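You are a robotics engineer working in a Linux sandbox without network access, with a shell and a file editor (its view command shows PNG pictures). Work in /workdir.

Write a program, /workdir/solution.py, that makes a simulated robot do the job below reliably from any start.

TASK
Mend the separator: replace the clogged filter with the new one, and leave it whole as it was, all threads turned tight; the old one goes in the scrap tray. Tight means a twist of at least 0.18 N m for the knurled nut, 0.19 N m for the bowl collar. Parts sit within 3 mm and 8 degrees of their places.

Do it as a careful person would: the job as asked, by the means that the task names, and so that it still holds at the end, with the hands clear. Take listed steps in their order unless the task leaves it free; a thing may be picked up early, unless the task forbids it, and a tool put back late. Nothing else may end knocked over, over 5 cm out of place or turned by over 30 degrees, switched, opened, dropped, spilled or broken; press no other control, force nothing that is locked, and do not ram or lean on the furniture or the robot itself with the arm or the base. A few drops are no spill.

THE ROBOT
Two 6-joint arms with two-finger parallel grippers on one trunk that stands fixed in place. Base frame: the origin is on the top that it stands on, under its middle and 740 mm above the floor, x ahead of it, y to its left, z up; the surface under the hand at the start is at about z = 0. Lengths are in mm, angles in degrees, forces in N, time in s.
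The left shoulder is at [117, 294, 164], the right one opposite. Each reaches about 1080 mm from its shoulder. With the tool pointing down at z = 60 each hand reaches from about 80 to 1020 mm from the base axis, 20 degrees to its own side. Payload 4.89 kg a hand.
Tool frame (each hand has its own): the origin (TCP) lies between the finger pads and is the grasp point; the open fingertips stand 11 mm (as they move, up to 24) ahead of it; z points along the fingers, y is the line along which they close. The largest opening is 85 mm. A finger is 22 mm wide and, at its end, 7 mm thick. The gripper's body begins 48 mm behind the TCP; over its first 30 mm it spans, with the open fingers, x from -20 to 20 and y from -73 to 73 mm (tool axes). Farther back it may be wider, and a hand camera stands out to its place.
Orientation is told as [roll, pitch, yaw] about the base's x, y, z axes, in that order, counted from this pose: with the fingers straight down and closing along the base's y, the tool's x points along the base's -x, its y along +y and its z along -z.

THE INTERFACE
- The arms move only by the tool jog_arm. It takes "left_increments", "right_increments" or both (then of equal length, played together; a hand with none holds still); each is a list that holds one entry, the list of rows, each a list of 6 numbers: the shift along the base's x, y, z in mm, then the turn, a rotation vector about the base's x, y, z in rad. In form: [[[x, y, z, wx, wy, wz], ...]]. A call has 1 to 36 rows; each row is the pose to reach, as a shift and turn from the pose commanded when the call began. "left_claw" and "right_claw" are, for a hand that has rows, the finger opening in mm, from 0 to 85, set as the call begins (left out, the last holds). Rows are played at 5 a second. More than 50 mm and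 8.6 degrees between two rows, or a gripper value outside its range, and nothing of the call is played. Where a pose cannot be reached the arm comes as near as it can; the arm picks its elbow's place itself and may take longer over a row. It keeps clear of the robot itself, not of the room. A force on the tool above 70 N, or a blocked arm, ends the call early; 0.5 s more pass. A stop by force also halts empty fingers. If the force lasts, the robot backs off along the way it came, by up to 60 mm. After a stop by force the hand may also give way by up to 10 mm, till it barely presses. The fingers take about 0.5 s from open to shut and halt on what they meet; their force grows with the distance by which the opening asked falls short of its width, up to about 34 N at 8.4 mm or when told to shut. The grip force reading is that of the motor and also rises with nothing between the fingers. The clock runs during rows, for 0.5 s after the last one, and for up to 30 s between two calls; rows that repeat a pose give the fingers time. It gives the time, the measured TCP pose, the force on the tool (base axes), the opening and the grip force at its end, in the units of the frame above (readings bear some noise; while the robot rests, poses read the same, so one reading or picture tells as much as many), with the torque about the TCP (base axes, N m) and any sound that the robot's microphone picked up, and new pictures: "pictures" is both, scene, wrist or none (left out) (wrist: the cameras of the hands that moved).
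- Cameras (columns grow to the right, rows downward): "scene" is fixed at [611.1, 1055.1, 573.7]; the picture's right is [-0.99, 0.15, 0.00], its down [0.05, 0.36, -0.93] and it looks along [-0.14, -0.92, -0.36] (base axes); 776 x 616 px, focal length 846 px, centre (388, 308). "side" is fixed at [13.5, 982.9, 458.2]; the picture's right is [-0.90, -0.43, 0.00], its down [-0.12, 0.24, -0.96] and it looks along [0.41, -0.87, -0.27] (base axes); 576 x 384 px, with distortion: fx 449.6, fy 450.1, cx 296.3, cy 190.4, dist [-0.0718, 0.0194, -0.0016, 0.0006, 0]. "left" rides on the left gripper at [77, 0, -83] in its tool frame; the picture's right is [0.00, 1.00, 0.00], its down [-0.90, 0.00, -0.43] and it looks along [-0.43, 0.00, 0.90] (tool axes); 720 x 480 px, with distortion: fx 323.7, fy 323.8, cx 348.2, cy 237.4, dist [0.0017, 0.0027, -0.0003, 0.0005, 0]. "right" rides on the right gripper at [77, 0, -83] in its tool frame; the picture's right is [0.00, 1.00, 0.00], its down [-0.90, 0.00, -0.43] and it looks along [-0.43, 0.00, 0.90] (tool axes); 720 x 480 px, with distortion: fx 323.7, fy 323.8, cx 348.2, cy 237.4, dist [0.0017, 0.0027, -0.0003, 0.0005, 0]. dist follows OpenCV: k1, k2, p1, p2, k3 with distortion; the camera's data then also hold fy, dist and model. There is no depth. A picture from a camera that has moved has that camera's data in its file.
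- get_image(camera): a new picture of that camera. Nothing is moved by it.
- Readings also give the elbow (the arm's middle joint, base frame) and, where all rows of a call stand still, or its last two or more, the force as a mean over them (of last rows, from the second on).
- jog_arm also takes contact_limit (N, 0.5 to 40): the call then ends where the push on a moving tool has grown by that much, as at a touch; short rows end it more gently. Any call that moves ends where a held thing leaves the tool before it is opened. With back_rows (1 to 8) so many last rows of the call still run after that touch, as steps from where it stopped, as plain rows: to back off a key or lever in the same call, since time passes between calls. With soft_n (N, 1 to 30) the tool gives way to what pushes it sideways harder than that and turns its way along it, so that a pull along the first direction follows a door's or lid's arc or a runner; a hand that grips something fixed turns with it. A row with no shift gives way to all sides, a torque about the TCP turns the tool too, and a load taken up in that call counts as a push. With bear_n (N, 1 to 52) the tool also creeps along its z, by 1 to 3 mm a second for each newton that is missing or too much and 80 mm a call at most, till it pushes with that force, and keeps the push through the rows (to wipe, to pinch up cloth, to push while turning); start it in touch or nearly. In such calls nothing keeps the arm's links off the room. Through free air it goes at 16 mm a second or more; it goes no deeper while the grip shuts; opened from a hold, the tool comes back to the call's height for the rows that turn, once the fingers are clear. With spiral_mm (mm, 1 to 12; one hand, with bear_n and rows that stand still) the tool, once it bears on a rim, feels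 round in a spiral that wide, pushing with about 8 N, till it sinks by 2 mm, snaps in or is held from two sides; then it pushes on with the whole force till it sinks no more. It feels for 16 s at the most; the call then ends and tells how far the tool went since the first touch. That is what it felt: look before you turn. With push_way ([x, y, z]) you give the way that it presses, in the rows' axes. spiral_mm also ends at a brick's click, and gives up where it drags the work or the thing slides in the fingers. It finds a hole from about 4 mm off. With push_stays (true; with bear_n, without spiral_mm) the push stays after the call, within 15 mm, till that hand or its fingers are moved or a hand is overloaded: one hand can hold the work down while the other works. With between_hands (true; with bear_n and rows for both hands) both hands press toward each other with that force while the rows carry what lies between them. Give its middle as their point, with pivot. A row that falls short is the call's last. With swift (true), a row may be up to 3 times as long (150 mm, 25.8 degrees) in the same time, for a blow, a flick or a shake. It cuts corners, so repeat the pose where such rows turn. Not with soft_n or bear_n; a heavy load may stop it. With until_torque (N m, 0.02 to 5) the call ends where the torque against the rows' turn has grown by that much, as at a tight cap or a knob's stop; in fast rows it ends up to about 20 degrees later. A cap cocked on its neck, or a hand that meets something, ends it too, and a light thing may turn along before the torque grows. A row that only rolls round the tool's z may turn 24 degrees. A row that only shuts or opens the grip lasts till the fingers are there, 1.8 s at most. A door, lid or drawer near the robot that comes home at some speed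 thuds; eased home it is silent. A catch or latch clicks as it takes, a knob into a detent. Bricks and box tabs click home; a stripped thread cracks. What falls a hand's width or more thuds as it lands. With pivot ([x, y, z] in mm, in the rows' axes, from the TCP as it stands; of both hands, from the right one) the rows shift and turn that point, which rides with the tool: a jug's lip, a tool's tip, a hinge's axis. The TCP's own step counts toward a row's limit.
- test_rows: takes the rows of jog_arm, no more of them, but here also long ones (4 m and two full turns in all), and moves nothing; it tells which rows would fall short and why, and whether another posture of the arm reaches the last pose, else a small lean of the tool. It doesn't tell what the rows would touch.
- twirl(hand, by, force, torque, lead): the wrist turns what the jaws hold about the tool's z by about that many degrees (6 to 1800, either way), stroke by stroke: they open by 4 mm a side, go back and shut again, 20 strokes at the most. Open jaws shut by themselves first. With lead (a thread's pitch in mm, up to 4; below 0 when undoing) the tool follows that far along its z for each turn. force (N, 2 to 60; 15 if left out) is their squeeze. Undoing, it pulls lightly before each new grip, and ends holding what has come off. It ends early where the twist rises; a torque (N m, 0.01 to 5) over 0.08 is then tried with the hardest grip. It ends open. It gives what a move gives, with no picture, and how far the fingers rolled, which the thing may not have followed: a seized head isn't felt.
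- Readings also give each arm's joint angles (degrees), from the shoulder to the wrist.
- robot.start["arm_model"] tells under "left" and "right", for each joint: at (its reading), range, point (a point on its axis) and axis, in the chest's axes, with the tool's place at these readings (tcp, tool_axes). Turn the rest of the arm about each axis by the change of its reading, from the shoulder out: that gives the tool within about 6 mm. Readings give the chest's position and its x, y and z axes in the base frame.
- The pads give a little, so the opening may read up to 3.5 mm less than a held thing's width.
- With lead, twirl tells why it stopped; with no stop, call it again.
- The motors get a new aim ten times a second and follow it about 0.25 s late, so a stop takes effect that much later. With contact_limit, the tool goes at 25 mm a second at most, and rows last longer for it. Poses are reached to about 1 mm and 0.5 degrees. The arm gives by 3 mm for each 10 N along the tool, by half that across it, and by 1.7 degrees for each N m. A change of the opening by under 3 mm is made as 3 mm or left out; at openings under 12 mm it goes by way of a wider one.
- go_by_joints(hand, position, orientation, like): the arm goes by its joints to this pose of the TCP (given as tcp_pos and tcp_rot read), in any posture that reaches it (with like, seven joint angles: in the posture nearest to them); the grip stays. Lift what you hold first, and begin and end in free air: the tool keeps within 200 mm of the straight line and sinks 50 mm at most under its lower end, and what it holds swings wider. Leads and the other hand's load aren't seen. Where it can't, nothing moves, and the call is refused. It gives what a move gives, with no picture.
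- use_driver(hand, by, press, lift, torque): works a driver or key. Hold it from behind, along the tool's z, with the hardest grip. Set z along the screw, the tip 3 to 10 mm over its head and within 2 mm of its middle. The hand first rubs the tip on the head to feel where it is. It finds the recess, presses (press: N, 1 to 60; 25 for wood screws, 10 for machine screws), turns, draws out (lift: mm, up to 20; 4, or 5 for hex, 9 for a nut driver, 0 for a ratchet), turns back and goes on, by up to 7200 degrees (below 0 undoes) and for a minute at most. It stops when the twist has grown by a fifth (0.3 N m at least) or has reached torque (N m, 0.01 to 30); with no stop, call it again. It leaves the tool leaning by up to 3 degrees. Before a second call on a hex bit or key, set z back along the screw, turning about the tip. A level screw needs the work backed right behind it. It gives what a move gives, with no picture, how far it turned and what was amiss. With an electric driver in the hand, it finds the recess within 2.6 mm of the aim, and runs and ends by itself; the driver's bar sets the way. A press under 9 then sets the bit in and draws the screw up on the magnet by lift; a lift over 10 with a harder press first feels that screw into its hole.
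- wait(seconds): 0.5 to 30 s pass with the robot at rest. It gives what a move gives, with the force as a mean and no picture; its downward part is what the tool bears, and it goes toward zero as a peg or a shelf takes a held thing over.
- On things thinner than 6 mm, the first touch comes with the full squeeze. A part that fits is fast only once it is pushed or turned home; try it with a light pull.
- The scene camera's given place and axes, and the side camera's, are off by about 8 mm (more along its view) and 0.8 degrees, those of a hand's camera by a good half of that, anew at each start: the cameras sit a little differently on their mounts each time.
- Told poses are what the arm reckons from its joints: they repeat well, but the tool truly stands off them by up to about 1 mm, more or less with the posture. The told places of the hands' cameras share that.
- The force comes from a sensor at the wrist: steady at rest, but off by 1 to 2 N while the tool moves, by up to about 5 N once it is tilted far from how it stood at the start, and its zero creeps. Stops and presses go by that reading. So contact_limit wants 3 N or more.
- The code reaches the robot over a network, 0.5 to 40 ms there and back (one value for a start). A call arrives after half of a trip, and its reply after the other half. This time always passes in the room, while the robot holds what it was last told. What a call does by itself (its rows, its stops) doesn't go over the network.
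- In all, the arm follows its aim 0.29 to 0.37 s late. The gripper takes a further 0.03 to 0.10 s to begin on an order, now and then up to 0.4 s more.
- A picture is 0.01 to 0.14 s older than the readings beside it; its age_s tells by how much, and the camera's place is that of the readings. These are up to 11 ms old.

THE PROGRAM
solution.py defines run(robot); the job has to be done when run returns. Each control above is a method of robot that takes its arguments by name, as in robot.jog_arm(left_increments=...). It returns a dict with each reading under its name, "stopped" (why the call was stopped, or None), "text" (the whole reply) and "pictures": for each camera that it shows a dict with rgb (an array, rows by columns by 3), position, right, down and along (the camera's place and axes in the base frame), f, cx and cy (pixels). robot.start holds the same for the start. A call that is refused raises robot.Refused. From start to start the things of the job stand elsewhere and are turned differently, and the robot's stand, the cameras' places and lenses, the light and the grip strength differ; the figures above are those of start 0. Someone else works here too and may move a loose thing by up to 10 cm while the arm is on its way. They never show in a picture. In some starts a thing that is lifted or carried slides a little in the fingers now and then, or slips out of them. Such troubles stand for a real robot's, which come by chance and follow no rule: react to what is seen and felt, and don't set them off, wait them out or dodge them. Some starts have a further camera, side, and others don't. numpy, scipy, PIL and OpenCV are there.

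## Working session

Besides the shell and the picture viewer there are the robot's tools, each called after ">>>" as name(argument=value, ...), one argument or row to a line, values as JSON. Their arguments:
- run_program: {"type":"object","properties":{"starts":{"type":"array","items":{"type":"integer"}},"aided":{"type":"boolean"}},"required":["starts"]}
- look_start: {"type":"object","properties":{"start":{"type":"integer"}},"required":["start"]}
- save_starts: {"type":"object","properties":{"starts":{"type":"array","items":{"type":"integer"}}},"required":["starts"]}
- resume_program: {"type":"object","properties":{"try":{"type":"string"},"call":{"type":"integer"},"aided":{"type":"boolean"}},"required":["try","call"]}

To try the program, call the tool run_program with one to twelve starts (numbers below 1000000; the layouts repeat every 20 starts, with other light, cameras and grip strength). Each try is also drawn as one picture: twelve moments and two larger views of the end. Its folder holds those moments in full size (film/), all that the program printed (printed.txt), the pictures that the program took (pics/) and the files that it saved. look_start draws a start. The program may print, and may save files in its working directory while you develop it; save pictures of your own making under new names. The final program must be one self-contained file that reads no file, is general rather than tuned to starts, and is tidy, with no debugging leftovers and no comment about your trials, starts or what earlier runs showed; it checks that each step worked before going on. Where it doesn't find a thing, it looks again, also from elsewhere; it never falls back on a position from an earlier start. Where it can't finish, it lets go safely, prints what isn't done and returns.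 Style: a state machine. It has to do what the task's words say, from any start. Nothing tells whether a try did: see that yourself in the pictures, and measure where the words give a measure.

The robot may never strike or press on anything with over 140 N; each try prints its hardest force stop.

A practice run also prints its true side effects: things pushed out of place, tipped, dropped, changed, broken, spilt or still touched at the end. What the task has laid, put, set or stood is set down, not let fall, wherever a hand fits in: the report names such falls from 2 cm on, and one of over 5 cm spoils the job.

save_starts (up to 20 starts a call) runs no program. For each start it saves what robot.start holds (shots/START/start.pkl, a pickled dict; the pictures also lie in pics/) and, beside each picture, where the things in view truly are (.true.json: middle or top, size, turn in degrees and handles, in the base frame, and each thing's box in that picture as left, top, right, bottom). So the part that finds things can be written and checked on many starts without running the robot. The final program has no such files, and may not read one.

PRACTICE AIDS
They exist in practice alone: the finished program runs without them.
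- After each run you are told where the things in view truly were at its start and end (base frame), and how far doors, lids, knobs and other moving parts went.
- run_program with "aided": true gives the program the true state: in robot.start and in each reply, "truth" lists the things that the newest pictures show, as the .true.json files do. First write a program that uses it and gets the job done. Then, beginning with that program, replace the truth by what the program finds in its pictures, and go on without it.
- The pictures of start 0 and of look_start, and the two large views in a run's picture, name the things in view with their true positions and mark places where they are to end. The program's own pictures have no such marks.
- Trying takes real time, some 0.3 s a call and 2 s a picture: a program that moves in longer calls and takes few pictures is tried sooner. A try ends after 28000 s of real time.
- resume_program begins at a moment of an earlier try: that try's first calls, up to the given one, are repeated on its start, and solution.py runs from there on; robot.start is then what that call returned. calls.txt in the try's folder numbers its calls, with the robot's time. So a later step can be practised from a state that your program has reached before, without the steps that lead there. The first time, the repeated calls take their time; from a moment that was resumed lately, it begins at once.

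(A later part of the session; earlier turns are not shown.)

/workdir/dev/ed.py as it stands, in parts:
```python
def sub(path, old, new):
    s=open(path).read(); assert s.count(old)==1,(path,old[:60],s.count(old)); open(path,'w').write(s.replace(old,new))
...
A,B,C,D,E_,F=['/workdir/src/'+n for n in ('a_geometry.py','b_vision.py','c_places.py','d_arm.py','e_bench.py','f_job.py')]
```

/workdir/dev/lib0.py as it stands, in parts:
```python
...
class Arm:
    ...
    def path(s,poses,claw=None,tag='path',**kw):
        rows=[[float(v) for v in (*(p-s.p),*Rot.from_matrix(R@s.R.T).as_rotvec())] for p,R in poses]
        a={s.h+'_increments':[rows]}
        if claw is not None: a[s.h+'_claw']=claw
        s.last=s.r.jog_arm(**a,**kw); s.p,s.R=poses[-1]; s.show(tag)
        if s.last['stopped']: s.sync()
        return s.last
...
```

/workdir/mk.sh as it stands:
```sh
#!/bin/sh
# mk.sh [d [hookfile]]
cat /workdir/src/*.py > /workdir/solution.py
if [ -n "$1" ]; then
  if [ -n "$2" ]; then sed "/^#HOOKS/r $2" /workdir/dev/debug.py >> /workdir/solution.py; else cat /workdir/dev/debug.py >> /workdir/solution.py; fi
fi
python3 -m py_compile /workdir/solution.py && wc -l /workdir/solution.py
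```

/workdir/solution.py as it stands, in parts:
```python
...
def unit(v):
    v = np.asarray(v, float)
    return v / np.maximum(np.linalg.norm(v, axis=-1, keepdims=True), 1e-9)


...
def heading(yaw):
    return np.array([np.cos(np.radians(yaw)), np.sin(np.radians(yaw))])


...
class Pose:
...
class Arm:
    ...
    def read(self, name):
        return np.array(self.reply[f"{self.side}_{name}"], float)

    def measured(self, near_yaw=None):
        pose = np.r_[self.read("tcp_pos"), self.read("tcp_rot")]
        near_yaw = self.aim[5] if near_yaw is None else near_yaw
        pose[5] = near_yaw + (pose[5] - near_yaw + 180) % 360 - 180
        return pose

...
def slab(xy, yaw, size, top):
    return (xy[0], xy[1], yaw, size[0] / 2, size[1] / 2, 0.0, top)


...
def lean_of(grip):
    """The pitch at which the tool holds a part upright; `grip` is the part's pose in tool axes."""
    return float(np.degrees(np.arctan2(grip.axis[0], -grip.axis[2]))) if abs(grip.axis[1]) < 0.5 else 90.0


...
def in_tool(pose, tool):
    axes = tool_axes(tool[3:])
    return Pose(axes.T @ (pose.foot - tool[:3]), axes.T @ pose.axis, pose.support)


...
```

```bash
cd /workdir && cat src/e_bench.py
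```

```text
# ----------------------------------------------------------------------------- bench

LOOKOUTS = [upright(xy, 400.0, yaw) for xy, yaw in
            (((280, 40), 0), ((380, 60), 0), ((300, -100), 0), ((340, 40), 90), ((340, 40), -90))]
PARKING = (upright((380, 780), 400.0), upright((-80, 920), 400.0, 70.0))     # the left hand's way out
OPEN_AIR = np.array([420.0, -60.0])     # here the right hand is well clear of the robot
YAWS = (0.0, 90.0, -90.0, 45.0, -45.0, 135.0, 180.0)
LEAFLET_FOOT = 166.0    # from the middle of the board
STUCK = 3.5             # N: a lifted part that pulls harder is taking the separator along


def put_height(part):
    """Where a part's foot comes to rest when it is slipped over the stem."""
    return part.seat + (NUT_THREAD.rise(NUT_THREAD.travel) if part is NUT else 0.0)


class Bench:
    """What is known of the table, and how the right hand looks at it and moves things on it."""

    def __init__(self, robot):
        self.arm = Arm(robot, "right")
        self.mount, self.gains = np.zeros(6), np.ones(3)
        self.board = self.plate = self.tray = None
        self.stack = {part: part.seat for part in (OLD, BAFFLE, NUT, BOWL)}     # on the stem: height of the foot
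        self.loose = {}                             # elsewhere: pose when last seen
        self.held = self.grip = None                # the part in the hand, and its pose in tool axes
        self.lost = None                            # a part that has slipped and is not yet found

    @property
    def hub(self):
        """The separator's axis."""
        return self.plate.centre

    # Getting about.

    def floors(self):
        """What things can lie on."""
        return [post(self.hub, 2000, 0.0), slab(self.tray.centre, self.tray.yaw, self.tray.size, TRAY_FLOOR_Z),
                *(slab(box.centre, box.yaw, box.size, box.top) for box in (self.board, self.plate))]

    def floor_at(self, xy):
        floors = np.array(self.floors())
        return floors[distances(at(xy, 0.0)[None], floors)[0] == 0, 6].max()

    def parts(self, but=None):
        """The parts whose places are known, with their poses."""
        stacked = {part: Pose(at(self.hub, z), UP) for part, z in self.stack.items()}
        return [(part, pose) for part, pose in {**stacked, **self.loose}.items() if part is not but]

    def obstacles(self, but=None):
        """The separator, the tray's walls, the leaflet that leans behind the board, and the parts."""
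        hub, tray, board = self.hub, self.tray, self.board
        found = [slab(hub, self.plate.yaw, size, top) for size, top in HEAD_BLOCKS]
        found += [post(hub, 25.5, 68), post(hub, 17, 76), post(hub, 4, STEM_TOP)]
        for quarter in range(4):
            yaw, (length, width) = tray.yaw + 90 * quarter, np.roll(tray.size, quarter)
            found.append(slab(tray.centre + (length / 2 - 2.5) * heading(yaw), yaw, (5, width), tray.top))
        front = max([LEAFLET_FOOT] + [board.ahead(pose.base(part)) + 15 for part, pose in self.loose.items()])
        for z in range(15, 290, 15):
            found.append(slab(board.centre + (front + 20 + (z - 15) / 2.8) * heading(board.yaw), board.yaw, (40, 520), z))
        return found + [solid for part, pose in self.parts(but) for solid in posts_of(part, pose)]

    def solids(self, but=None):
        """All that the hand has to keep off."""
        return np.array(self.floors() + self.obstacles(but))

    def safe_height(self):
        """The TCP height at which hand and load pass over everything."""
        tops = [STEM_TOP + (self.lost.height if self.lost else 0.0)]
        tops += [z + part.height for part, z in self.stack.items()]
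        tops += [pose.point(part.height)[2] for part, pose in self.loose.items()]
        hang = 24.0
        if self.held:
            aslant = self.held.width / 2 if abs(lean_of(self.grip)) > 8 else 0.0
            hang = max(hang, np.linalg.norm(self.grip.foot) + (12 if self.held is BOWL else 2) + aslant)
        return max(tops) + hang + 10

    def route(self, goal):
        """Up, over and down to a tool pose."""
        here, height = self.arm.aim, self.safe_height()
        if apart(here, goal) < 6 and np.abs(here[3:] - goal[3:]).max() < 6:
            return [goal]
        return [at_least(pose, height) for pose in (here, goal) if pose[2] < height] + [goal]

    def travel(self, goal, **options):
        self.arm.move(*self.route(goal), step=22.0 if self.held else 40.0, **options)

    def rise(self):
        self.arm.move(at_least(self.arm.aim, self.safe_height()), step=20.0)

    def can_visit(self, tool, solids):
        """Whether the hand can get to a tool pose and away again, passing clear of the solids."""
        route, clear, height = self.route(tool), backed(tool, 80), self.safe_height()
        aloft = [pose for pose in self.arm.line(route, 25.0, 15.0) if pose[2] > height - 1]
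        return (all(clearance(pose, 85.0, solids) > 0 for pose in aloft[2:])
                and self.arm.can_reach(route + [clear, at_least(clear, height)]))

    def choose(self, options, but=None, least=0.5):
        """Of tool poses, the best one that is in reach and leaves the open hand room, or None."""
        solids, barred = self.solids(but), []
        rooms = [min(8.0, clearance(o.tool, o.width or o.opening, solids),
                     *(clearance(backed(o.tool, back), o.opening, solids) for back in (0, 25, 50))) for o in options]
        for room, option in sorted(zip(rooms, options), key=lambda pair: pair[1].cost - pair[0]):
            if room >= least and len(barred) < 60 and all(np.abs(option.tool - tool).max() > 13 for tool in barred):
                if self.can_visit(option.tool, solids):
                    return option
                barred.append(option.tool)
        return None

    def look(self, goal=None):
        if goal is not None:
            self.travel(goal)
        return View(self.arm.picture(), self.mount, self.gains)

    def look_over(self, xy, z, yaw=0.0):
        """A picture from above a place, or from as near to it as the arm can get."""
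        goals = [upright(xy + share * (OPEN_AIR - xy), z, yaw) for share in np.linspace(0, 1, 8)]
        return self.look(next((goal for goal in goals if self.arm.can_reach(self.route(goal))), goals[-1]))

    # Finding the separator, the tray and the parts.

    def survey(self):
        """Find the board, the separator's plate and the tray from above.  Gives the picture."""
        for lookout in LOOKOUTS:
            self.arm.move(at_least(self.arm.aim, 300), lookout)
            picture = self.arm.picture()
            self.gains = white_balance(View(picture))
            view = View(picture, self.mount, self.gains)
            board, tray = find_board(view), find_tray(view)
            plate = board and find_plate(view, board)
            if plate and tray:
                self.board, self.plate, self.tray = board, plate, tray
                return view
        raise Trouble("the separator and the scrap tray are not both to be seen")

    def sight_hub(self, view, reach):
        """A pose on the separator's axis: that of the bowl if it is on, else that of the head."""
        if BOWL not in self.stack:
            return sight_head(view, self.stack, self.hub, reach)
        bowl, nut = (Pose(at(self.hub, self.stack[part]), UP) for part in (BOWL, NUT))
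        return sight(view, BOWL, bowl, reach, [(NUT, nut)])

    def calibrate(self):
        """Learn how the camera sits on the hand from views of the drain.  True if they agree."""
        views, sightings = [], []
        for offset, z, yaw in (((0, 0), 270, 0), ((50, -60), 205, 0), ((50, 60), 205, 0), ((0, 0), 190, -90),
                               ((0, 0), 190, 180), ((0, 0), 190, 90), ((0, 0), 190, 0)):
            pose = upright(self.hub + offset, z, yaw)
            view = self.look(pose) if self.arm.can_reach([pose]) else None
            drain = view and self.sight_hub(view, 32)
            if drain:
                views.append(view)
                sightings.append(drain)
                self.plate.centre = sightings[0].foot[:2]
        if len(views) < 5:
            return False
        mount, hub, misses = calibrate(views, sightings)
        if np.sort(misses)[4] > 1.2 or misses[-1] > 1.2:
            return False
        self.mount, self.plate.centre = mount, hub
        return True

    def centre_on_hub(self):
        """Measure the separator's axis anew.  Gives the picture."""
        aside = 0.0 if self.held is None else 40.0 if self.held is BOWL else 18.0
        for attempt, yaw in enumerate((0, 90, 0, -90, 0)):
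            view = self.look(upright(self.hub + aside * heading(yaw), self.safe_height() + 3, yaw))
            found = self.sight_hub(view, 14 if attempt == 0 else 30)
            if found:
                moved, self.plate.centre = apart(found.foot, self.hub), found.foot[:2]
                if moved < 2.5:
                    return view
            elif attempt == 1:
                self.survey()
        raise Trouble("the separator is not to be seen")

    def on_stem(self, part):
        """The pose of a part if two pictures show it on the stem, else None."""
        height = self.safe_height() + 3
        return fit_on_stem([self.look(upright(self.hub, height, yaw)) for yaw in (90, 0)], part, self.hub)

    def is_seated(self, part, height):
        """Look whether a part is on the stem at that height, and keep in mind where it is."""
        pose = self.on_stem(part)
        self.stack.pop(part, None)
        self.loose.pop(part, None)
        seated = pose is not None and abs(pose.foot[2] - height) < 3
        if seated:
            self.stack[part], self.plate.centre = height, pose.foot[:2]
        elif pose:
            self.loose[part] = pose
        self.lost = None if pose else part
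        return seated

    def viewpoint(self, part, point, taken):
        """A tool pose from which the camera has a clear view of a point, well away from the views taken."""
        solids, options = self.solids(part), []
        offsets = (np.zeros(2), -45 * heading(self.board.yaw), 55 * unit(OPEN_AIR - point[:2]))
        for yaw, offset in product(YAWS, offsets):
            tool = upright(point[:2] + offset, max(self.safe_height(), point[2] + 105), yaw)
            eye = tool[:3] + tool_axes(tool[3:]) @ (77, 0, -83)
            if all(np.linalg.norm(eye - view.eye) > 100 for view in taken):
                room = distances(point + np.linspace(0.15, 0.8, 12)[:, None] * (eye - point), solids).min()
                cost = abs(yaw) / 100 + np.linalg.norm(offset) / 15 - min(room, 16.0)
                options.append(Reach(tool, self.arm.opening, cost))
        best = self.choose(options, part)
        return best and best.tool

    def spots(self, views, part, area, levels):
        """Points in an area where pictures may show a loose part, the likeliest first."""
        barbs = Pose(at(self.hub, BARBS.seat), leaning(90, self.plate.yaw + 90))
        known = [(BARBS, barbs), (STEM, Pose(at(self.hub, 0.0), UP)), *self.parts(part)]
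        points, scores = patches(views, part, area & (self.board.ahead(PLAN) < LEAFLET_FOOT + 15), levels, known)
        blocked = ramp(4 - distances(points, np.array(self.obstacles(part))).min(1), 6)
        return points[np.argsort(0.7 * blocked - 0.2 * (self.board.depth(points) > 0) - scores)]

    def make_out(self, part, views, near):
        """The pose of a part that two pictures show near a point, or None."""
        area, poses = np.linalg.norm(PLAN - near[:2], axis=-1) < (80 if part is BOWL else 45), []
        for point in self.spots(views, part, area, near[2] + np.arange(-36, 25, 4))[:3 if part is BOWL else 2]:
            free = fit_bowl(views, point) if part is BOWL else fit_ring(views, part, point)
            middle = free.point(part.middle)
            standing = fit_standing(views, part, at(middle, self.floor_at(middle)))
            poses.append(standing if standing.support > free.support - 0.1 else free)
        poses = [pose for pose in poses if pose.support > 0.5 and merit(views, part, pose) > 0.7]
        return max(poses, key=lambda pose: merit(views, part, pose), default=None)

    def examine(self, part, near):
        """The pose of a part that is near a point, seen from two sides and if need be a third, or None."""
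        views = []
        while len(views) < 3 and (tool := self.viewpoint(part, near, views)) is not None:
            view = self.look(tool)
            for other in views:
                if pose := self.make_out(part, [other, view], near):
                    return pose
            views.append(view)
        return None

    def search(self, part):
        """Yield poses, or None, from ever wider looks for a part."""
        if part in self.loose:
            yield self.examine(part, self.loose[part].point(part.middle))
            del self.loose[part]
        for back, z, spread in ((0, 340, 110), (110, 400, 220)):
            views = [self.look_over(self.hub + (-back, aside), z) for aside in (spread, -spread, 0)]
            self.tray = find_tray(views[-1]) or self.tray
            area = self.board.depth(PLAN) > -200
            points = list(self.spots(views, part, area, np.arange(6, 200 if part is BOWL else 120, 8))[:3])
            if part is BOWL:
                area &= (self.plate.depth(PLAN) < 0) & (self.board.ahead(PLAN) < LEAFLET_FOOT - 20)
                points[1:1] = self.spots(views, COLLAR, area, np.arange(30, 55, 8))[:1]
            for point in points:
                yield self.examine(part, point)

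    def locate(self, part):
        """Find a loose part: where it was last seen, or else anywhere on the table."""
        pose = next(filter(None, self.search(part)), None)
        if pose is None:
            raise Trouble(f"the {part.name} is not to be found")
        self.loose[part], self.lost = pose, None
        return pose

    # Taking.

    def close_on(self, part, pose, width):
        """Shut the fingers on a part that has the given pose.  True if they hold it."""
        opening = self.arm.opening
        if not self.arm.shut_fingers(width):
            self.arm.open_fingers(opening)
            return False
        seen = in_tool(pose, self.arm.measured())
        axis = unit(seen.axis * ([0, 1, 0] if abs(seen.axis[1]) > 0.7 else [1, 0, 1]))
        grip = Pose(seen.point(part.height / 2) * [1, 0, 1] - part.height / 2 * axis, axis)
        self.held, self.grip = part, grip.flipped(part) if axis[2] > 0.5 and part is not BOWL else grip
        self.arm.holding = True
        return True

    def let_go(self):
        self.arm.open_fingers(self.arm.opening + SLACK)
        self.held = self.grip = None

    def check_grip(self, view):
        """Look whether the held part has slid in the fingers, and if so, how it sits now."""
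        if abs(lean_of(self.grip)) > 20:
            return None
        tool = self.arm.measured()
        x, y, z = tool_axes(tool[3:]).T
        pose, shape = in_base(self.grip, tool), with_collar(-10) if self.held is BOWL else self.held
        tries = [fit([view], shape, Pose(pose.foot + aside * x + out * z, pose.axis), ((x, 3.0), (y, 0.5), (z, 3.0)),
                     [(y, 6.0)]) for aside in (0, -5, 5) for out in (0, 5, 10)]
        found = max(tries, key=lambda p: merit([view], self.held, p) - 0.01 * np.linalg.norm(p.foot - pose.foot))
        shift, ray = found.point(shape.middle) - pose.point(shape.middle), unit(pose.point(shape.middle) - view.eye)
        slid = np.hypot(np.linalg.norm(np.cross(shift, ray)) / 1.3, shift @ ray / 4.0) > 1
        if found.support > 0.45 and (slid or np.linalg.norm(found.axis - pose.axis) > 0.1):
            seen = in_tool(found, tool)
            self.grip = Pose(seen.foot * [1, 0, 1], unit(seen.axis * [1, 0, 1]))
        return in_tool(found, tool)

    def close_in(self, part, pose, grasp):
        """Feel the last way to a grasp and shut the fingers.  True if they hold the part."""
        start = self.arm.aim
        self.arm.feel(grasp.tool, 6.0, 4.0)
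        if np.linalg.norm(self.arm.aim[:3] - grasp.tool[:3]) < 3 and self.close_on(part, pose, grasp.width):
            return True
        self.arm.move(start, step=15.0)
        return False

    def take_off(self, part):
        """Lift the topmost part off the separator.  False if it is still fast on it."""
        if self.held is not part:
            self.centre_on_hub()
            pose = Pose(at(self.hub, self.stack[part]), UP)
            grasp = Reach(upright(self.hub, pose.point(part.grip)[2]), part.width + SLACK, 0.0, part.width)
            self.travel(upright(self.hub, self.safe_height()), claw=grasp.opening)
            if not self.close_in(part, pose, grasp):
                self.is_seated(part, put_height(part))
                raise Trouble(f"the {part.name} cannot be gripped")
        seat = self.arm.aim
        self.arm.play([raised(seat, height) for height in (2, 4, 6, 6, 6, 6)])
        if self.arm.load > STUCK:
            self.arm.play([raised(seat, height) for height in (4, 2, 0)])
            self.let_go()
            self.rise()
            return False
        del self.stack[part]
        self.rise()
        return True

    def pick_up(self, part):
        """Take a loose part from wherever it is."""
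        failed, last = [], None
        for _ in range(6):
            pose = self.locate(part)
            fresh = [g for g in grasps(part, pose) if all(np.abs(g.tool[3:] - f.tool[3:]).max() > 20 for f in failed)]
            grasp = self.choose(fresh, part)
            if grasp is None:
                raise Trouble(f"the hand has no room at the {part.name}")
            self.travel(backed(grasp.tool, part.height - part.grip + 45), claw=grasp.opening)
            found = sight(self.look(), part, pose, 12)
            if found is None and (last is None or apart(last.foot, pose.foot) > 3):
                last = pose
                continue
            grasp.tool[:3] += (found or pose).foot - pose.foot
            if self.close_in(part, found or pose, grasp):
                del self.loose[part]
                self.arm.move(raised(self.arm.aim, 20), step=10.0)
                return
            failed.append(grasp)
        raise Trouble(f"the {part.name} cannot be picked up")

    def fetch(self, part):
        """Get a part into the hand.  False if it is still fast on the separator."""
        if part in self.stack:
            return self.take_off(part)
        if self.held is not part:
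            self.pick_up(part)
        return True

    # Placing.

    def held_pose(self):
        return in_base(self.grip, self.arm.measured())

    def lower(self, point, yaw):
        """Rest the held part on a point and let go.  False if it met something higher up."""
        part = self.held
        self.check_grip(self.look(resting(part, self.grip, point + 26 * UP, yaw)))
        if not self.arm.feel(resting(part, self.grip, point + 6 * UP, yaw), 5.0, 4.0):
            self.arm.feel(resting(part, self.grip, point - 10 * UP, yaw), 4.0, 1.5)
        pose = self.held_pose()
        above = pose.base(part)[2] - point[2]
        if above > (16 if abs(lean_of(self.grip)) > 8 else 11):
            return False
        self.let_go()
        self.loose[part] = Pose(pose.foot - above * UP, pose.axis)
        self.arm.move(backed(self.arm.aim, part.height - part.grip + 45), step=15.0)
        if sight(self.look(), part, self.loose[part], 14) is None:
            self.locate(part)
        return True

    def room_at(self, point, least):
        """The yaw at which the hand can best rest its load on a point, or None."""
        options = [Reach(resting(self.held, self.grip, point, yaw), self.arm.opening + SLACK, abs(yaw) / 100)
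                   for yaw in YAWS]
        best = self.choose(options, self.held, least)
        return best and best.tool[5]

    def set_aside(self):
        """Set the held part down on a clear place of the board."""
        part = self.held
        radius, wanted = (29.0, 55.0) if part is BOWL else (part.radius, 32.0)
        grid = PLAN[::4, ::4].reshape(-1, 2)
        grid = np.c_[grid, np.full(len(grid), BOARD_Z)][self.board.depth(grid) > radius + 20]
        solids = self.solids(part)
        solids = solids[solids[:, 6] > BOARD_Z]
        room = (distances(grid, solids) - 25 * (solids[:, 6] > 90)).min(1) - radius
        liking = np.minimum(room, wanted) - 0.2 * np.linalg.norm(grid[:, :2] - self.hub, axis=1)
        for _ in range(12):
            point = grid[liking.argmax()]
            liking[np.linalg.norm(grid - point, axis=1) < 35] -= 1e3
            yaw = self.room_at(point, 7.0)
            if yaw is None:
                continue
            lookout, facing = (self.hub, 0.0) if part is BOWL else (point[:2] + 45 * heading(yaw), yaw)
            view = self.look_over(lookout, self.safe_height(), facing)      # past the load
            if is_bare(view, self.board, point[:2], radius + 12) and self.lower(point, yaw):
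                return
        raise Trouble(f"there is no room for the {part.name}")

    def sink(self, deepest, enough):
        """Feel straight down, again after each touch that lets it on.  True if the foot got low enough."""
        for _ in range(6):
            before = self.held_pose().foot[2]
            self.arm.feel(raised(self.arm.aim, deepest - before), 5.0, 2.0)
            now = self.held_pose().foot[2]
            if now < enough or before - now < 0.7:
                break
        return now < enough

    def put_on(self):
        """Slip the held part over the stem and let go."""
        part = self.held
        hover = STEM_TOP + (13 if part is BOWL else 3)
        for offset in (0.0, 0.0, 1.3, -1.3, 2.4, -2.4):
            self.check_grip(self.centre_on_hub())
            xy = self.hub + [offset, 0]
            self.arm.move(resting(part, self.grip, at(xy, hover + 3), 0.0), step=15.0)
            self.arm.rest()
            self.arm.aim = self.arm.measured()
            self.arm.move(resting(part, self.grip, at(xy, hover), 0.0))
            if self.sink(put_height(part) - 5, put_height(part) + 2.5):
                self.let_go()
                self.stack[part] = put_height(part)
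                self.rise()
                return
            self.rise()
        raise Trouble(f"the {part.name} does not go on")
```

```bash
cd /workdir && cat src/f_job.py; cat dev/debug.py
```

```text
# ------------------------------------------------------------------------------- job

class Job(Bench):
    """The state machine.  Each state does one step, checks it and names the next."""

    STEPS = ("prepare", "undo_collar", "remove_bowl", "undo_nut", "remove_nut", "remove_baffle", "scrap_filter",
             "fit_filter", "fit_baffle", "fit_nut", "tighten_nut", "fit_bowl", "tighten_collar", "inspect")
    PATIENCE = 7            # times that a state may be entered

    def __init__(self, robot):
        super().__init__(robot)
        self.idle_arm = Arm(robot, "left")
        self.undone = {COLLAR_THREAD: 0.0, NUT_THREAD: 0.0}     # degrees from tight
        self.step = self.STEPS[0]                               # where the job goes on after a mishap

    # Threads.

    def on_thread(self, thread, yaw, turned=0.0):
        return thread.pose(self.hub, yaw, self.undone[thread] + turned)

    def grasp_thread(self, thread, yaw):
        """Come in along the fingers to a threaded part."""
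        if thread is NUT_THREAD:
            self.stack[NUT] = NUT.seat + thread.rise(self.undone[thread])
        self.centre_on_hub()
        pose = self.on_thread(thread, yaw)
        self.travel(backed(pose, 25), claw=thread.width + SLACK)
        if self.arm.feel(pose, 8.0, 5.0):
            raise Trouble(f"the hand cannot get at the {thread.name}")

    def leave_thread(self, thread):
        self.arm.open_fingers(thread.width + SLACK)
        self.arm.move(backed(self.arm.aim, 25), step=20.0)

    def squeeze(self, thread):
        if not self.arm.shut_fingers(thread.width):
            raise Trouble(f"the fingers do not hold the {thread.name}")

    def yaws_to(self, thread, end):
        start = self.arm.aim[5]
        return np.linspace(start, end, int(np.ceil(abs(end - start) / thread.stride)) + 1)[1:]

    def stroke(self, thread, end, lead=0.0, **options):
        """Turn to a yaw, following the thread's pitch `lead` degrees ahead.  False if it was stopped."""
        start = self.arm.aim[5]
        poses = [self.on_thread(thread, yaw, yaw - start + lead) for yaw in self.yaws_to(thread, end)]
        finished = self.arm.play(poses, **options)
        self.undone[thread] += self.arm.aim[5] - start
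        return finished

    def swing_back(self, thread, end):
        self.arm.open_fingers(thread.width + 12)
        self.arm.play([self.on_thread(thread, yaw) for yaw in self.yaws_to(thread, end)])

    def comes_free(self):
        """Pull lightly: a part that is off its thread follows without resisting."""
        pose = self.arm.aim
        for height in (2.0, 5.0):
            self.arm.play([raised(pose, height - 1)] + [raised(pose, height)] * 4)
            free = self.arm.load < STUCK
            if not free:
                break
        self.arm.play([raised(pose, height / 2), pose])
        return free

    def unscrew(self, thread):
        """Undo a threaded part; it ends free and in the fingers."""
        low, high = thread.sweep
        self.grasp_thread(thread, low)
        limit = self.undone[thread] + 2 * thread.travel
        while self.undone[thread] < limit:
            self.swing_back(thread, low)
            self.squeeze(thread)
            self.stroke(thread, high)
            if self.undone[thread] >= thread.travel and self.comes_free():
                self.undone[thread] = thread.travel
                return
        raise Trouble(f"the {thread.name} does not come undone")

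    def idle_twist(self, thread):
        """What the torque sensor reads along a stroke with the fingers open, as (yaws, N m)."""
        low, high = thread.sweep
        yaws = np.arange(low, high + 1, 12.0) if thread.tilt else [low]
        readings = []
        for yaw in yaws:
            self.arm.move(self.on_thread(thread, yaw))
            readings.append(self.arm.twist_at(self.arm.aim, self.hub))
        return yaws, readings

    def screw_down(self, thread):
        """Run a threaded part down and tighten it.  Gives the twist that it has taken, N m."""
        low, high = thread.sweep
        self.grasp_thread(thread, low)
        idle = self.idle_twist(thread)
        peak, strained, calm = 0.0, 0.0, np.inf
        while self.undone[thread] > -thread.travel:
            self.swing_back(thread, high)
            self.squeeze(thread)
            twist = 0.0
            while self.arm.aim[5] > low + 1 and twist < thread.goal:
                yaw = self.arm.aim[5]
                brisk = self.undone[thread] - 110 if thread.hard_seat else np.inf
                if calm > 40 and brisk > 10:
                    if not self.stroke(thread, max(low, yaw - brisk), -120.0, until_torque=thread.watch):
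                        calm = 0.0
                    continue
                step = np.interp(self.undone[thread], (5, 30), (2.0, 8.0)) if thread.hard_seat else 4.0
                step = min(2.0 if thread.hard_seat and twist > thread.goal / 2 else step, yaw - low)
                self.undone[thread] -= step
                loaded = self.arm.twist_at(self.on_thread(thread, yaw - step), self.hub)
                twist = loaded - np.interp(yaw - step, *idle)
                calm = calm + step if twist < thread.goal / 4 else 0.0
                strained, peak = (strained + step, max(peak, twist)) if calm < 20 else (0.0, 0.0)
                if not thread.hard_seat and strained > 70 and peak > thread.needed * max(1.1, 1.75 - strained / 400):
                    return peak                     # the pads slip on it
            if twist >= thread.goal:
                self.arm.open_fingers(thread.width + 12)
                twist = loaded - self.arm.twist_at(self.arm.aim, self.hub)
                if twist > (thread.needed + thread.goal) / 2:
                    return twist
        raise Trouble(f"the {thread.name} does not get tight")

    # The steps.

    def prepare(self):
        """Park the left hand, find everything and calibrate the camera."""
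        self.idle_arm.move(at_least(self.idle_arm.aim, 400), *PARKING)
        view = self.survey()
        if not self.calibrate():
            raise Trouble("the camera cannot be calibrated on the separator")
        view.remount(self.mount)
        self.board, self.tray = find_board(view) or self.board, find_tray(view) or self.tray
        self.locate(NEW)
        return "undo_collar"

    def undo_collar(self):
        self.unscrew(COLLAR_THREAD)
        self.leave_thread(COLLAR_THREAD)
        return "remove_bowl"

    def remove_bowl(self):
        if not self.fetch(BOWL):
            return "undo_collar"
        self.set_aside()
        return "undo_nut"

    def undo_nut(self):
        self.unscrew(NUT_THREAD)
        self.stack[NUT] = put_height(NUT)
        self.close_on(NUT, Pose(at(self.hub, put_height(NUT)), UP), NUT.width)
        return "remove_nut"

    def remove_nut(self):
        if not self.fetch(NUT):
            return "undo_nut"
        self.set_aside()
        return "remove_baffle"

    def remove_baffle(self):
        if not self.fetch(BAFFLE):
            raise Trouble("the baffle disc is stuck")
        self.set_aside()
        return "scrap_filter"

    def find_tray_again(self):
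        tray = find_tray(self.look_over(self.tray.centre + (50, 0), max(200.0, self.safe_height())))
        if tray:
            self.tray = tray
        else:
            self.survey()

    def is_scrapped(self):
        return OLD in self.loose and self.tray.depth(self.loose[OLD].base(OLD)) > 12

    def scrap_filter(self):
        if not self.fetch(OLD):
            raise Trouble("the clogged filter is stuck")
        self.find_tray_again()
        point = at(self.tray.centre, TRAY_FLOOR_Z)
        yaw = self.room_at(point, 0.5)
        if yaw is None or not self.lower(point, yaw):
            raise Trouble("the clogged filter cannot be set in the tray")
        if not self.is_scrapped():
            return "scrap_filter"
        return "inspect" if BOWL in self.stack else "fit_filter"

    def fit_part(self, part):
        """Put a part on the stem.  True if it is then seen in its place."""
        if part not in self.stack:
            self.fetch(part)
            if abs(lean_of(self.grip)) > 8:
                self.set_aside()
                return False
            self.put_on()
        return self.is_seated(part, put_height(part))

    def fit_filter(self):
        return "fit_baffle" if self.fit_part(NEW) else "fit_filter"

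    def fit_baffle(self):
        return "fit_nut" if self.fit_part(BAFFLE) else "fit_baffle"

    def fit_nut(self):
        self.undone[NUT_THREAD] = NUT_THREAD.travel
        return "tighten_nut" if self.fit_part(NUT) else "fit_nut"

    def tighten(self, thread, part):
        """Screw a thread home and see that `part` is then on its seat; if not, undo it again."""
        twist = self.screw_down(thread)
        self.leave_thread(thread)
        pose = self.on_stem(part)
        if pose and abs(pose.foot[2] - part.seat) < 2.5 and self.undone[thread] < thread.travel / 4:
            self.stack[part] = part.seat
            print(f"The {thread.name} is tight at {twist:.2f} N m.")
            return True
        self.unscrew(thread)
        self.leave_thread(thread)
        return False

    def tighten_nut(self):
        return "fit_bowl" if self.tighten(NUT_THREAD, NUT) else "fit_nut"

    def fit_bowl(self):
        self.undone[COLLAR_THREAD] = COLLAR_THREAD.travel
        return "tighten_collar" if self.fit_part(BOWL) else "fit_bowl"

    def tighten_collar(self):
        return "inspect" if self.tighten(COLLAR_THREAD, BOWL) else "fit_bowl"

    def inspect(self):
        """See that the old filter is still in the tray, and clear the hand."""
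        self.find_tray_again()
        self.locate(OLD)
        if not self.is_scrapped():
            return "scrap_filter"
        self.travel(upright(self.hub, 320))
        print("The separator is mended and the clogged filter is in the scrap tray.")
        return "done"

    # Mishaps.

    def find_dropped(self):
        """A part has slipped from the fingers: see whether it has come down on the stem."""
        part = self.lost = self.held
        self.held = self.grip = None
        self.stack.pop(part, None)
        self.arm.open_fingers(part.width + SLACK)
        self.rise()
        self.arm.robot.wait(seconds=2.0)
        self.is_seated(part, put_height(part))
        return self.step

    def back_off(self):
        """Free the hand, so that the step can begin again."""
        if self.held and self.held not in self.stack:
            self.set_aside()
        self.withdraw()
        return self.step

    def withdraw(self):
        """Let go and draw back, as far as the arm can."""
        self.let_go()
        with suppress(Trouble):
            self.arm.move(backed(self.arm.aim, 70), step=20.0)

    def rest_load(self):
        """Lower what the hand holds on to whatever is below it, and let go."""
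        if self.held:
            self.arm.feel(raised(self.arm.aim, -self.held_pose().base(self.held)[2] - 5), 4.0, 3.0)
        self.withdraw()

    def give_up(self):
        for way_out in (self.back_off, self.rest_load):
            try:
                way_out()
                break
            except (Trouble, Dropped, self.arm.robot.Refused) as trouble:
                print(f"While letting go: {trouble}")
                self.arm.holding = False
        print("Not done:", ", ".join(self.STEPS[self.STEPS.index(self.step):]).replace("_", " "))
        return "done"

    def run(self):
        state, visits = self.step, Counter()
        while state != "done":
            visits[state] += 1
            self.step = state if state in self.STEPS else self.step
            try:
                state = getattr(self, state if visits[state] <= self.PATIENCE else "give_up")()
            except Dropped as slip:
                print(f"In {state}: {slip}")
                state = "find_dropped"
            except (Trouble, self.arm.robot.Refused) as trouble:
                print(f"In {state}: {trouble}")
                state = "back_off"


def run(robot):
    Job(robot).run()


# ---- practice logging
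import functools, time as _time, zlib
np.set_printoptions(precision=1, suppress=True, linewidth=200)
_N = [0, 0]; _LOG = open('log.txt', 'w'); _TRUTH = {}
def _log(*a):
    print(f'{_N[0]}/{_N[1]}', *a, file=_LOG, flush=True)
def _fmt(v):
    if isinstance(v, Pose): return f"P({v.foot} t{v.tilt:.1f} ax{np.round(v.axis[:2]*57.3,1)} s{v.support:.2f})"
    if isinstance(v, (Part, Thread)): return v.name
    if isinstance(v, Reach): return f"G({v.tool} c{v.cost:.0f})"
    if isinstance(v, View): return 'view'
    if isinstance(v, (tuple, list)): return '(' + ' '.join(map(_fmt, v)) + ')'
    if isinstance(v, float): return f"{v:.2f}"
    return str(v)
class _Spy:
    def __init__(s, r): s._r = r; s.start = r.start; s.Refused = r.Refused; s.seen = {}
    def __getattr__(s, n):
        def f(**k):
            o = getattr(s._r, n)(**k); _N[0] += 1
            if n == 'test_rows': return o
            _N[1] += 'right' in (o.get('pictures') or {})
            h = 'left' if 'left_increments' in k else 'right'
            heard = [l for l in o['text'].split('\n') if 'heard' in l]
            st = o.get('stopped') or ''
            if st or heard: _log('   !', o.get('clock'), 'touch' if 'force on the tool changed' in st else st.replace('(right hand): ', '')[:90], *heard, o.get(h + '_tcp_pos'), o.get(h + '_ft_force'), o.get(h + '_grip_width'))
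            if o.get('pictures') and o.get('truth'):
                for t in o['truth']:
                    if 'centre' not in t: continue
                    _TRUTH[t['name']] = t
                    now = (t['centre'], t['tilt']); old = s.seen.get(t['name'])
                    if old is None or np.abs(np.subtract(now[0], old[0])).max() > 1.5 or abs(now[1] - old[1]) > 1.5:
                        if old is not None or t['name'] in ('new filter', 'separator head', 'scrap tray'): _log('   T', t['name'], now, 'yaw', t['yaw'], 'tcp', o.get(h + '_tcp_pos'))
                        s.seen[t['name']] = now
            return o
        return f
def _wrap(cls, name, after=None):
    g = getattr(cls, name)
    @functools.wraps(g)
    def f(self, *a, **k):
        if name in _STATES: _log('==', name, self.arm.reply['clock'])
        try: r = g(self, *a, **k)
        except Trouble as e:
            if name in _STATES: _log('   TROUBLE', e)
            raise
        if name not in _STATES: _log('  ', name, _fmt(a), '->', _fmt(r), after(self) if after else '')
        return r
    setattr(cls, name, f)
_STATES = Job.STEPS + ('find_dropped', 'back_off', 'give_up')
_TW = []
_twist_at = Arm.twist_at
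def _tw_at(self, pose, hub):
    r = _twist_at(self, pose, hub); _TW.append(f"{pose[5]:.0f}:{r:.2f}"); return r
Arm.twist_at = _tw_at
_load = Arm.load.fget
def _ld(self):
    r = _load(self); _LD.append(round(float(r), 1)); return r
_LD = []; Arm.load = property(_ld)
def _pop(l, n=14):
    r = f"n{len(l)} " + ' '.join(map(str, l[-n:])); l.clear(); return r
#HOOKS
for _n in _STATES: _wrap(Job, _n)
for _n, _a in dict(calibrate=lambda s: f"{s.hub} mount {s.mount.round(5).tolist()} gains {s.gains.round(3).tolist()}", centre_on_hub=lambda s: s.hub, examine=None,
                   close_in=lambda s: f"w{s.arm.opening} {_fmt(s.grip)}", check_grip=lambda s: s.grip.foot, lower=None, sink=lambda s: f"{s.held_pose().foot[2]:.1f}", take_off=lambda s: _pop(_LD),
                   comes_free=lambda s: _pop(_LD), idle_twist=lambda s: _pop(_TW, 0)[:4], screw_down=lambda s: _fmt(list(s.undone.values())) + _pop(_TW), on_stem=None).items():
    _wrap(Job, _n, _a)
_bare = is_bare
def is_bare(view, board, xy, radius):
    r = _bare(view, board, xy, radius)
    if not r: _log('   not bare', xy)
    return r
_run = run
def run(robot):
    _run(_Spy(robot))
```

```bash
cd /workdir && cat dev/ed.py && python3 - <<'EOF'
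import sys
sys.path.insert(0,'dev')
from ed import *
sub(E_, """        if abs(lean_of(self.grip)) > 20:
            return None
        tool = self.arm.measured()""", """        if abs(lean_of(self.grip)) > 20:
            return
        tool = self.arm.measured()""")
sub(E_, """            self.grip = Pose(seen.foot * [1, 0, 1], unit(seen.axis * [1, 0, 1]))
        return in_tool(found, tool)
""", """            self.grip = Pose(seen.foot * [1, 0, 1], unit(seen.axis * [1, 0, 1]))
""")
EOF
./mk.sh; python3 -m pyflakes solution.py; python3 -m pycodestyle --max-line-length=120 solution.py | head; awk 'length>120' solution.py
```

```text
def sub(path, old, new):
    s=open(path).read(); assert s.count(old)==1,(path,old[:60],s.count(old)); open(path,'w').write(s.replace(old,new))
def between(path, a, b, new):
    s=open(path).read(); assert s.count(a)==1,(a,s.count(a)); i=s.index(a); j=s.index(b,i) if b else len(s); open(path,'w').write(s[:i]+new+s[j:])
A,B,C,D,E_,F=['/workdir/src/'+n for n in ('a_geometry.py','b_vision.py','c_places.py','d_arm.py','e_bench.py','f_job.py')]
1620 /workdir/solution.py
            found.append(slab(board.centre + (front + 20 + (z - 15) / 2.8) * heading(board.yaw), board.yaw, (40, 520), z))
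python3.13: No module named pyflakes
python3.13: No module named pycodestyle
```

```bash
cd /workdir && python3 - <<'EOF'
import sys
sys.path.insert(0,'dev')
from ed import *
sub(E_, """            found.append(slab(board.centre + (front + 20 + (z - 15) / 2.8) * heading(board.yaw), board.yaw, (40, 520), z))
""", """            ahead = front + 20 + (z - 15) / 2.8
            found.append(slab(board.centre + ahead * heading(board.yaw), board.yaw, (40, 520), z))
""")
EOF
./mk.sh
cat > dev/unused.py <<'EOF'
import ast, re, collections
src=open('/workdir/solution.py').read(); tree=ast.parse(src)
names=collections.Counter(re.findall(r'[A-Za-z_][A-Za-z_0-9]*', re.sub(r'""".*?"""|#.*?\n','\n',src,flags=re.S)))
for n in ast.walk(tree):
    if isinstance(n,(ast.FunctionDef,ast.ClassDef)) and names[n.name]<2: print('unused def',n.name)
    if isinstance(n,ast.Name) and isinstance(n.ctx,ast.Store) and names[n.id]<2: print('unused name',n.id,n.lineno)
    if isinstance(n,ast.alias) and names[n.asname or n.name]<2: print('unused import',n.name)
    if isinstance(n,ast.FunctionDef):
        st={m.id for m in ast.walk(n) if isinstance(m,ast.Name) and isinstance(m.ctx,ast.Store)}|{a.arg for a in n.args.args}
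        ld={m.id for m in ast.walk(n) if isinstance(m,ast.Name) and isinstance(m.ctx,ast.Load)}
        u=st-ld-{'self','_'}
        if u: print('unused local',n.name,u)
print([i for i,m in enumerate(src.split('\n')) if len(m)>120], src.count('\n\n\n\n'))
EOF
python3 dev/unused.py; grep -n -B3 -A3 "^# A plan of the table" solution.py
```

```text
1621 /workdir/solution.py
[] 1
447-
448-
449-
450:# A plan of the table: a grid of points that pictures are sampled on.
451-CELL = 2.0
452-PLAN = np.dstack(np.meshgrid(np.arange(-40, 700, CELL), np.arange(-440, 560, CELL), indexing="ij"))
453-
```

```bash
cd /workdir && python3 - <<'EOF'
p='/workdir/src/b_vision.py'; s=open(p).read().rstrip('\n')+'\n'; open(p,'w').write(s)
EOF
./mk.sh; python3 dev/unused.py; ls runs | tail -5; df -h /workdir | tail -1
```

```text
1619 /workdir/solution.py
[] 0
025_start1
025_start16
025_start2
025_start7
025_start8
/dev/vda        252G  2.4G   79G   3% /
```

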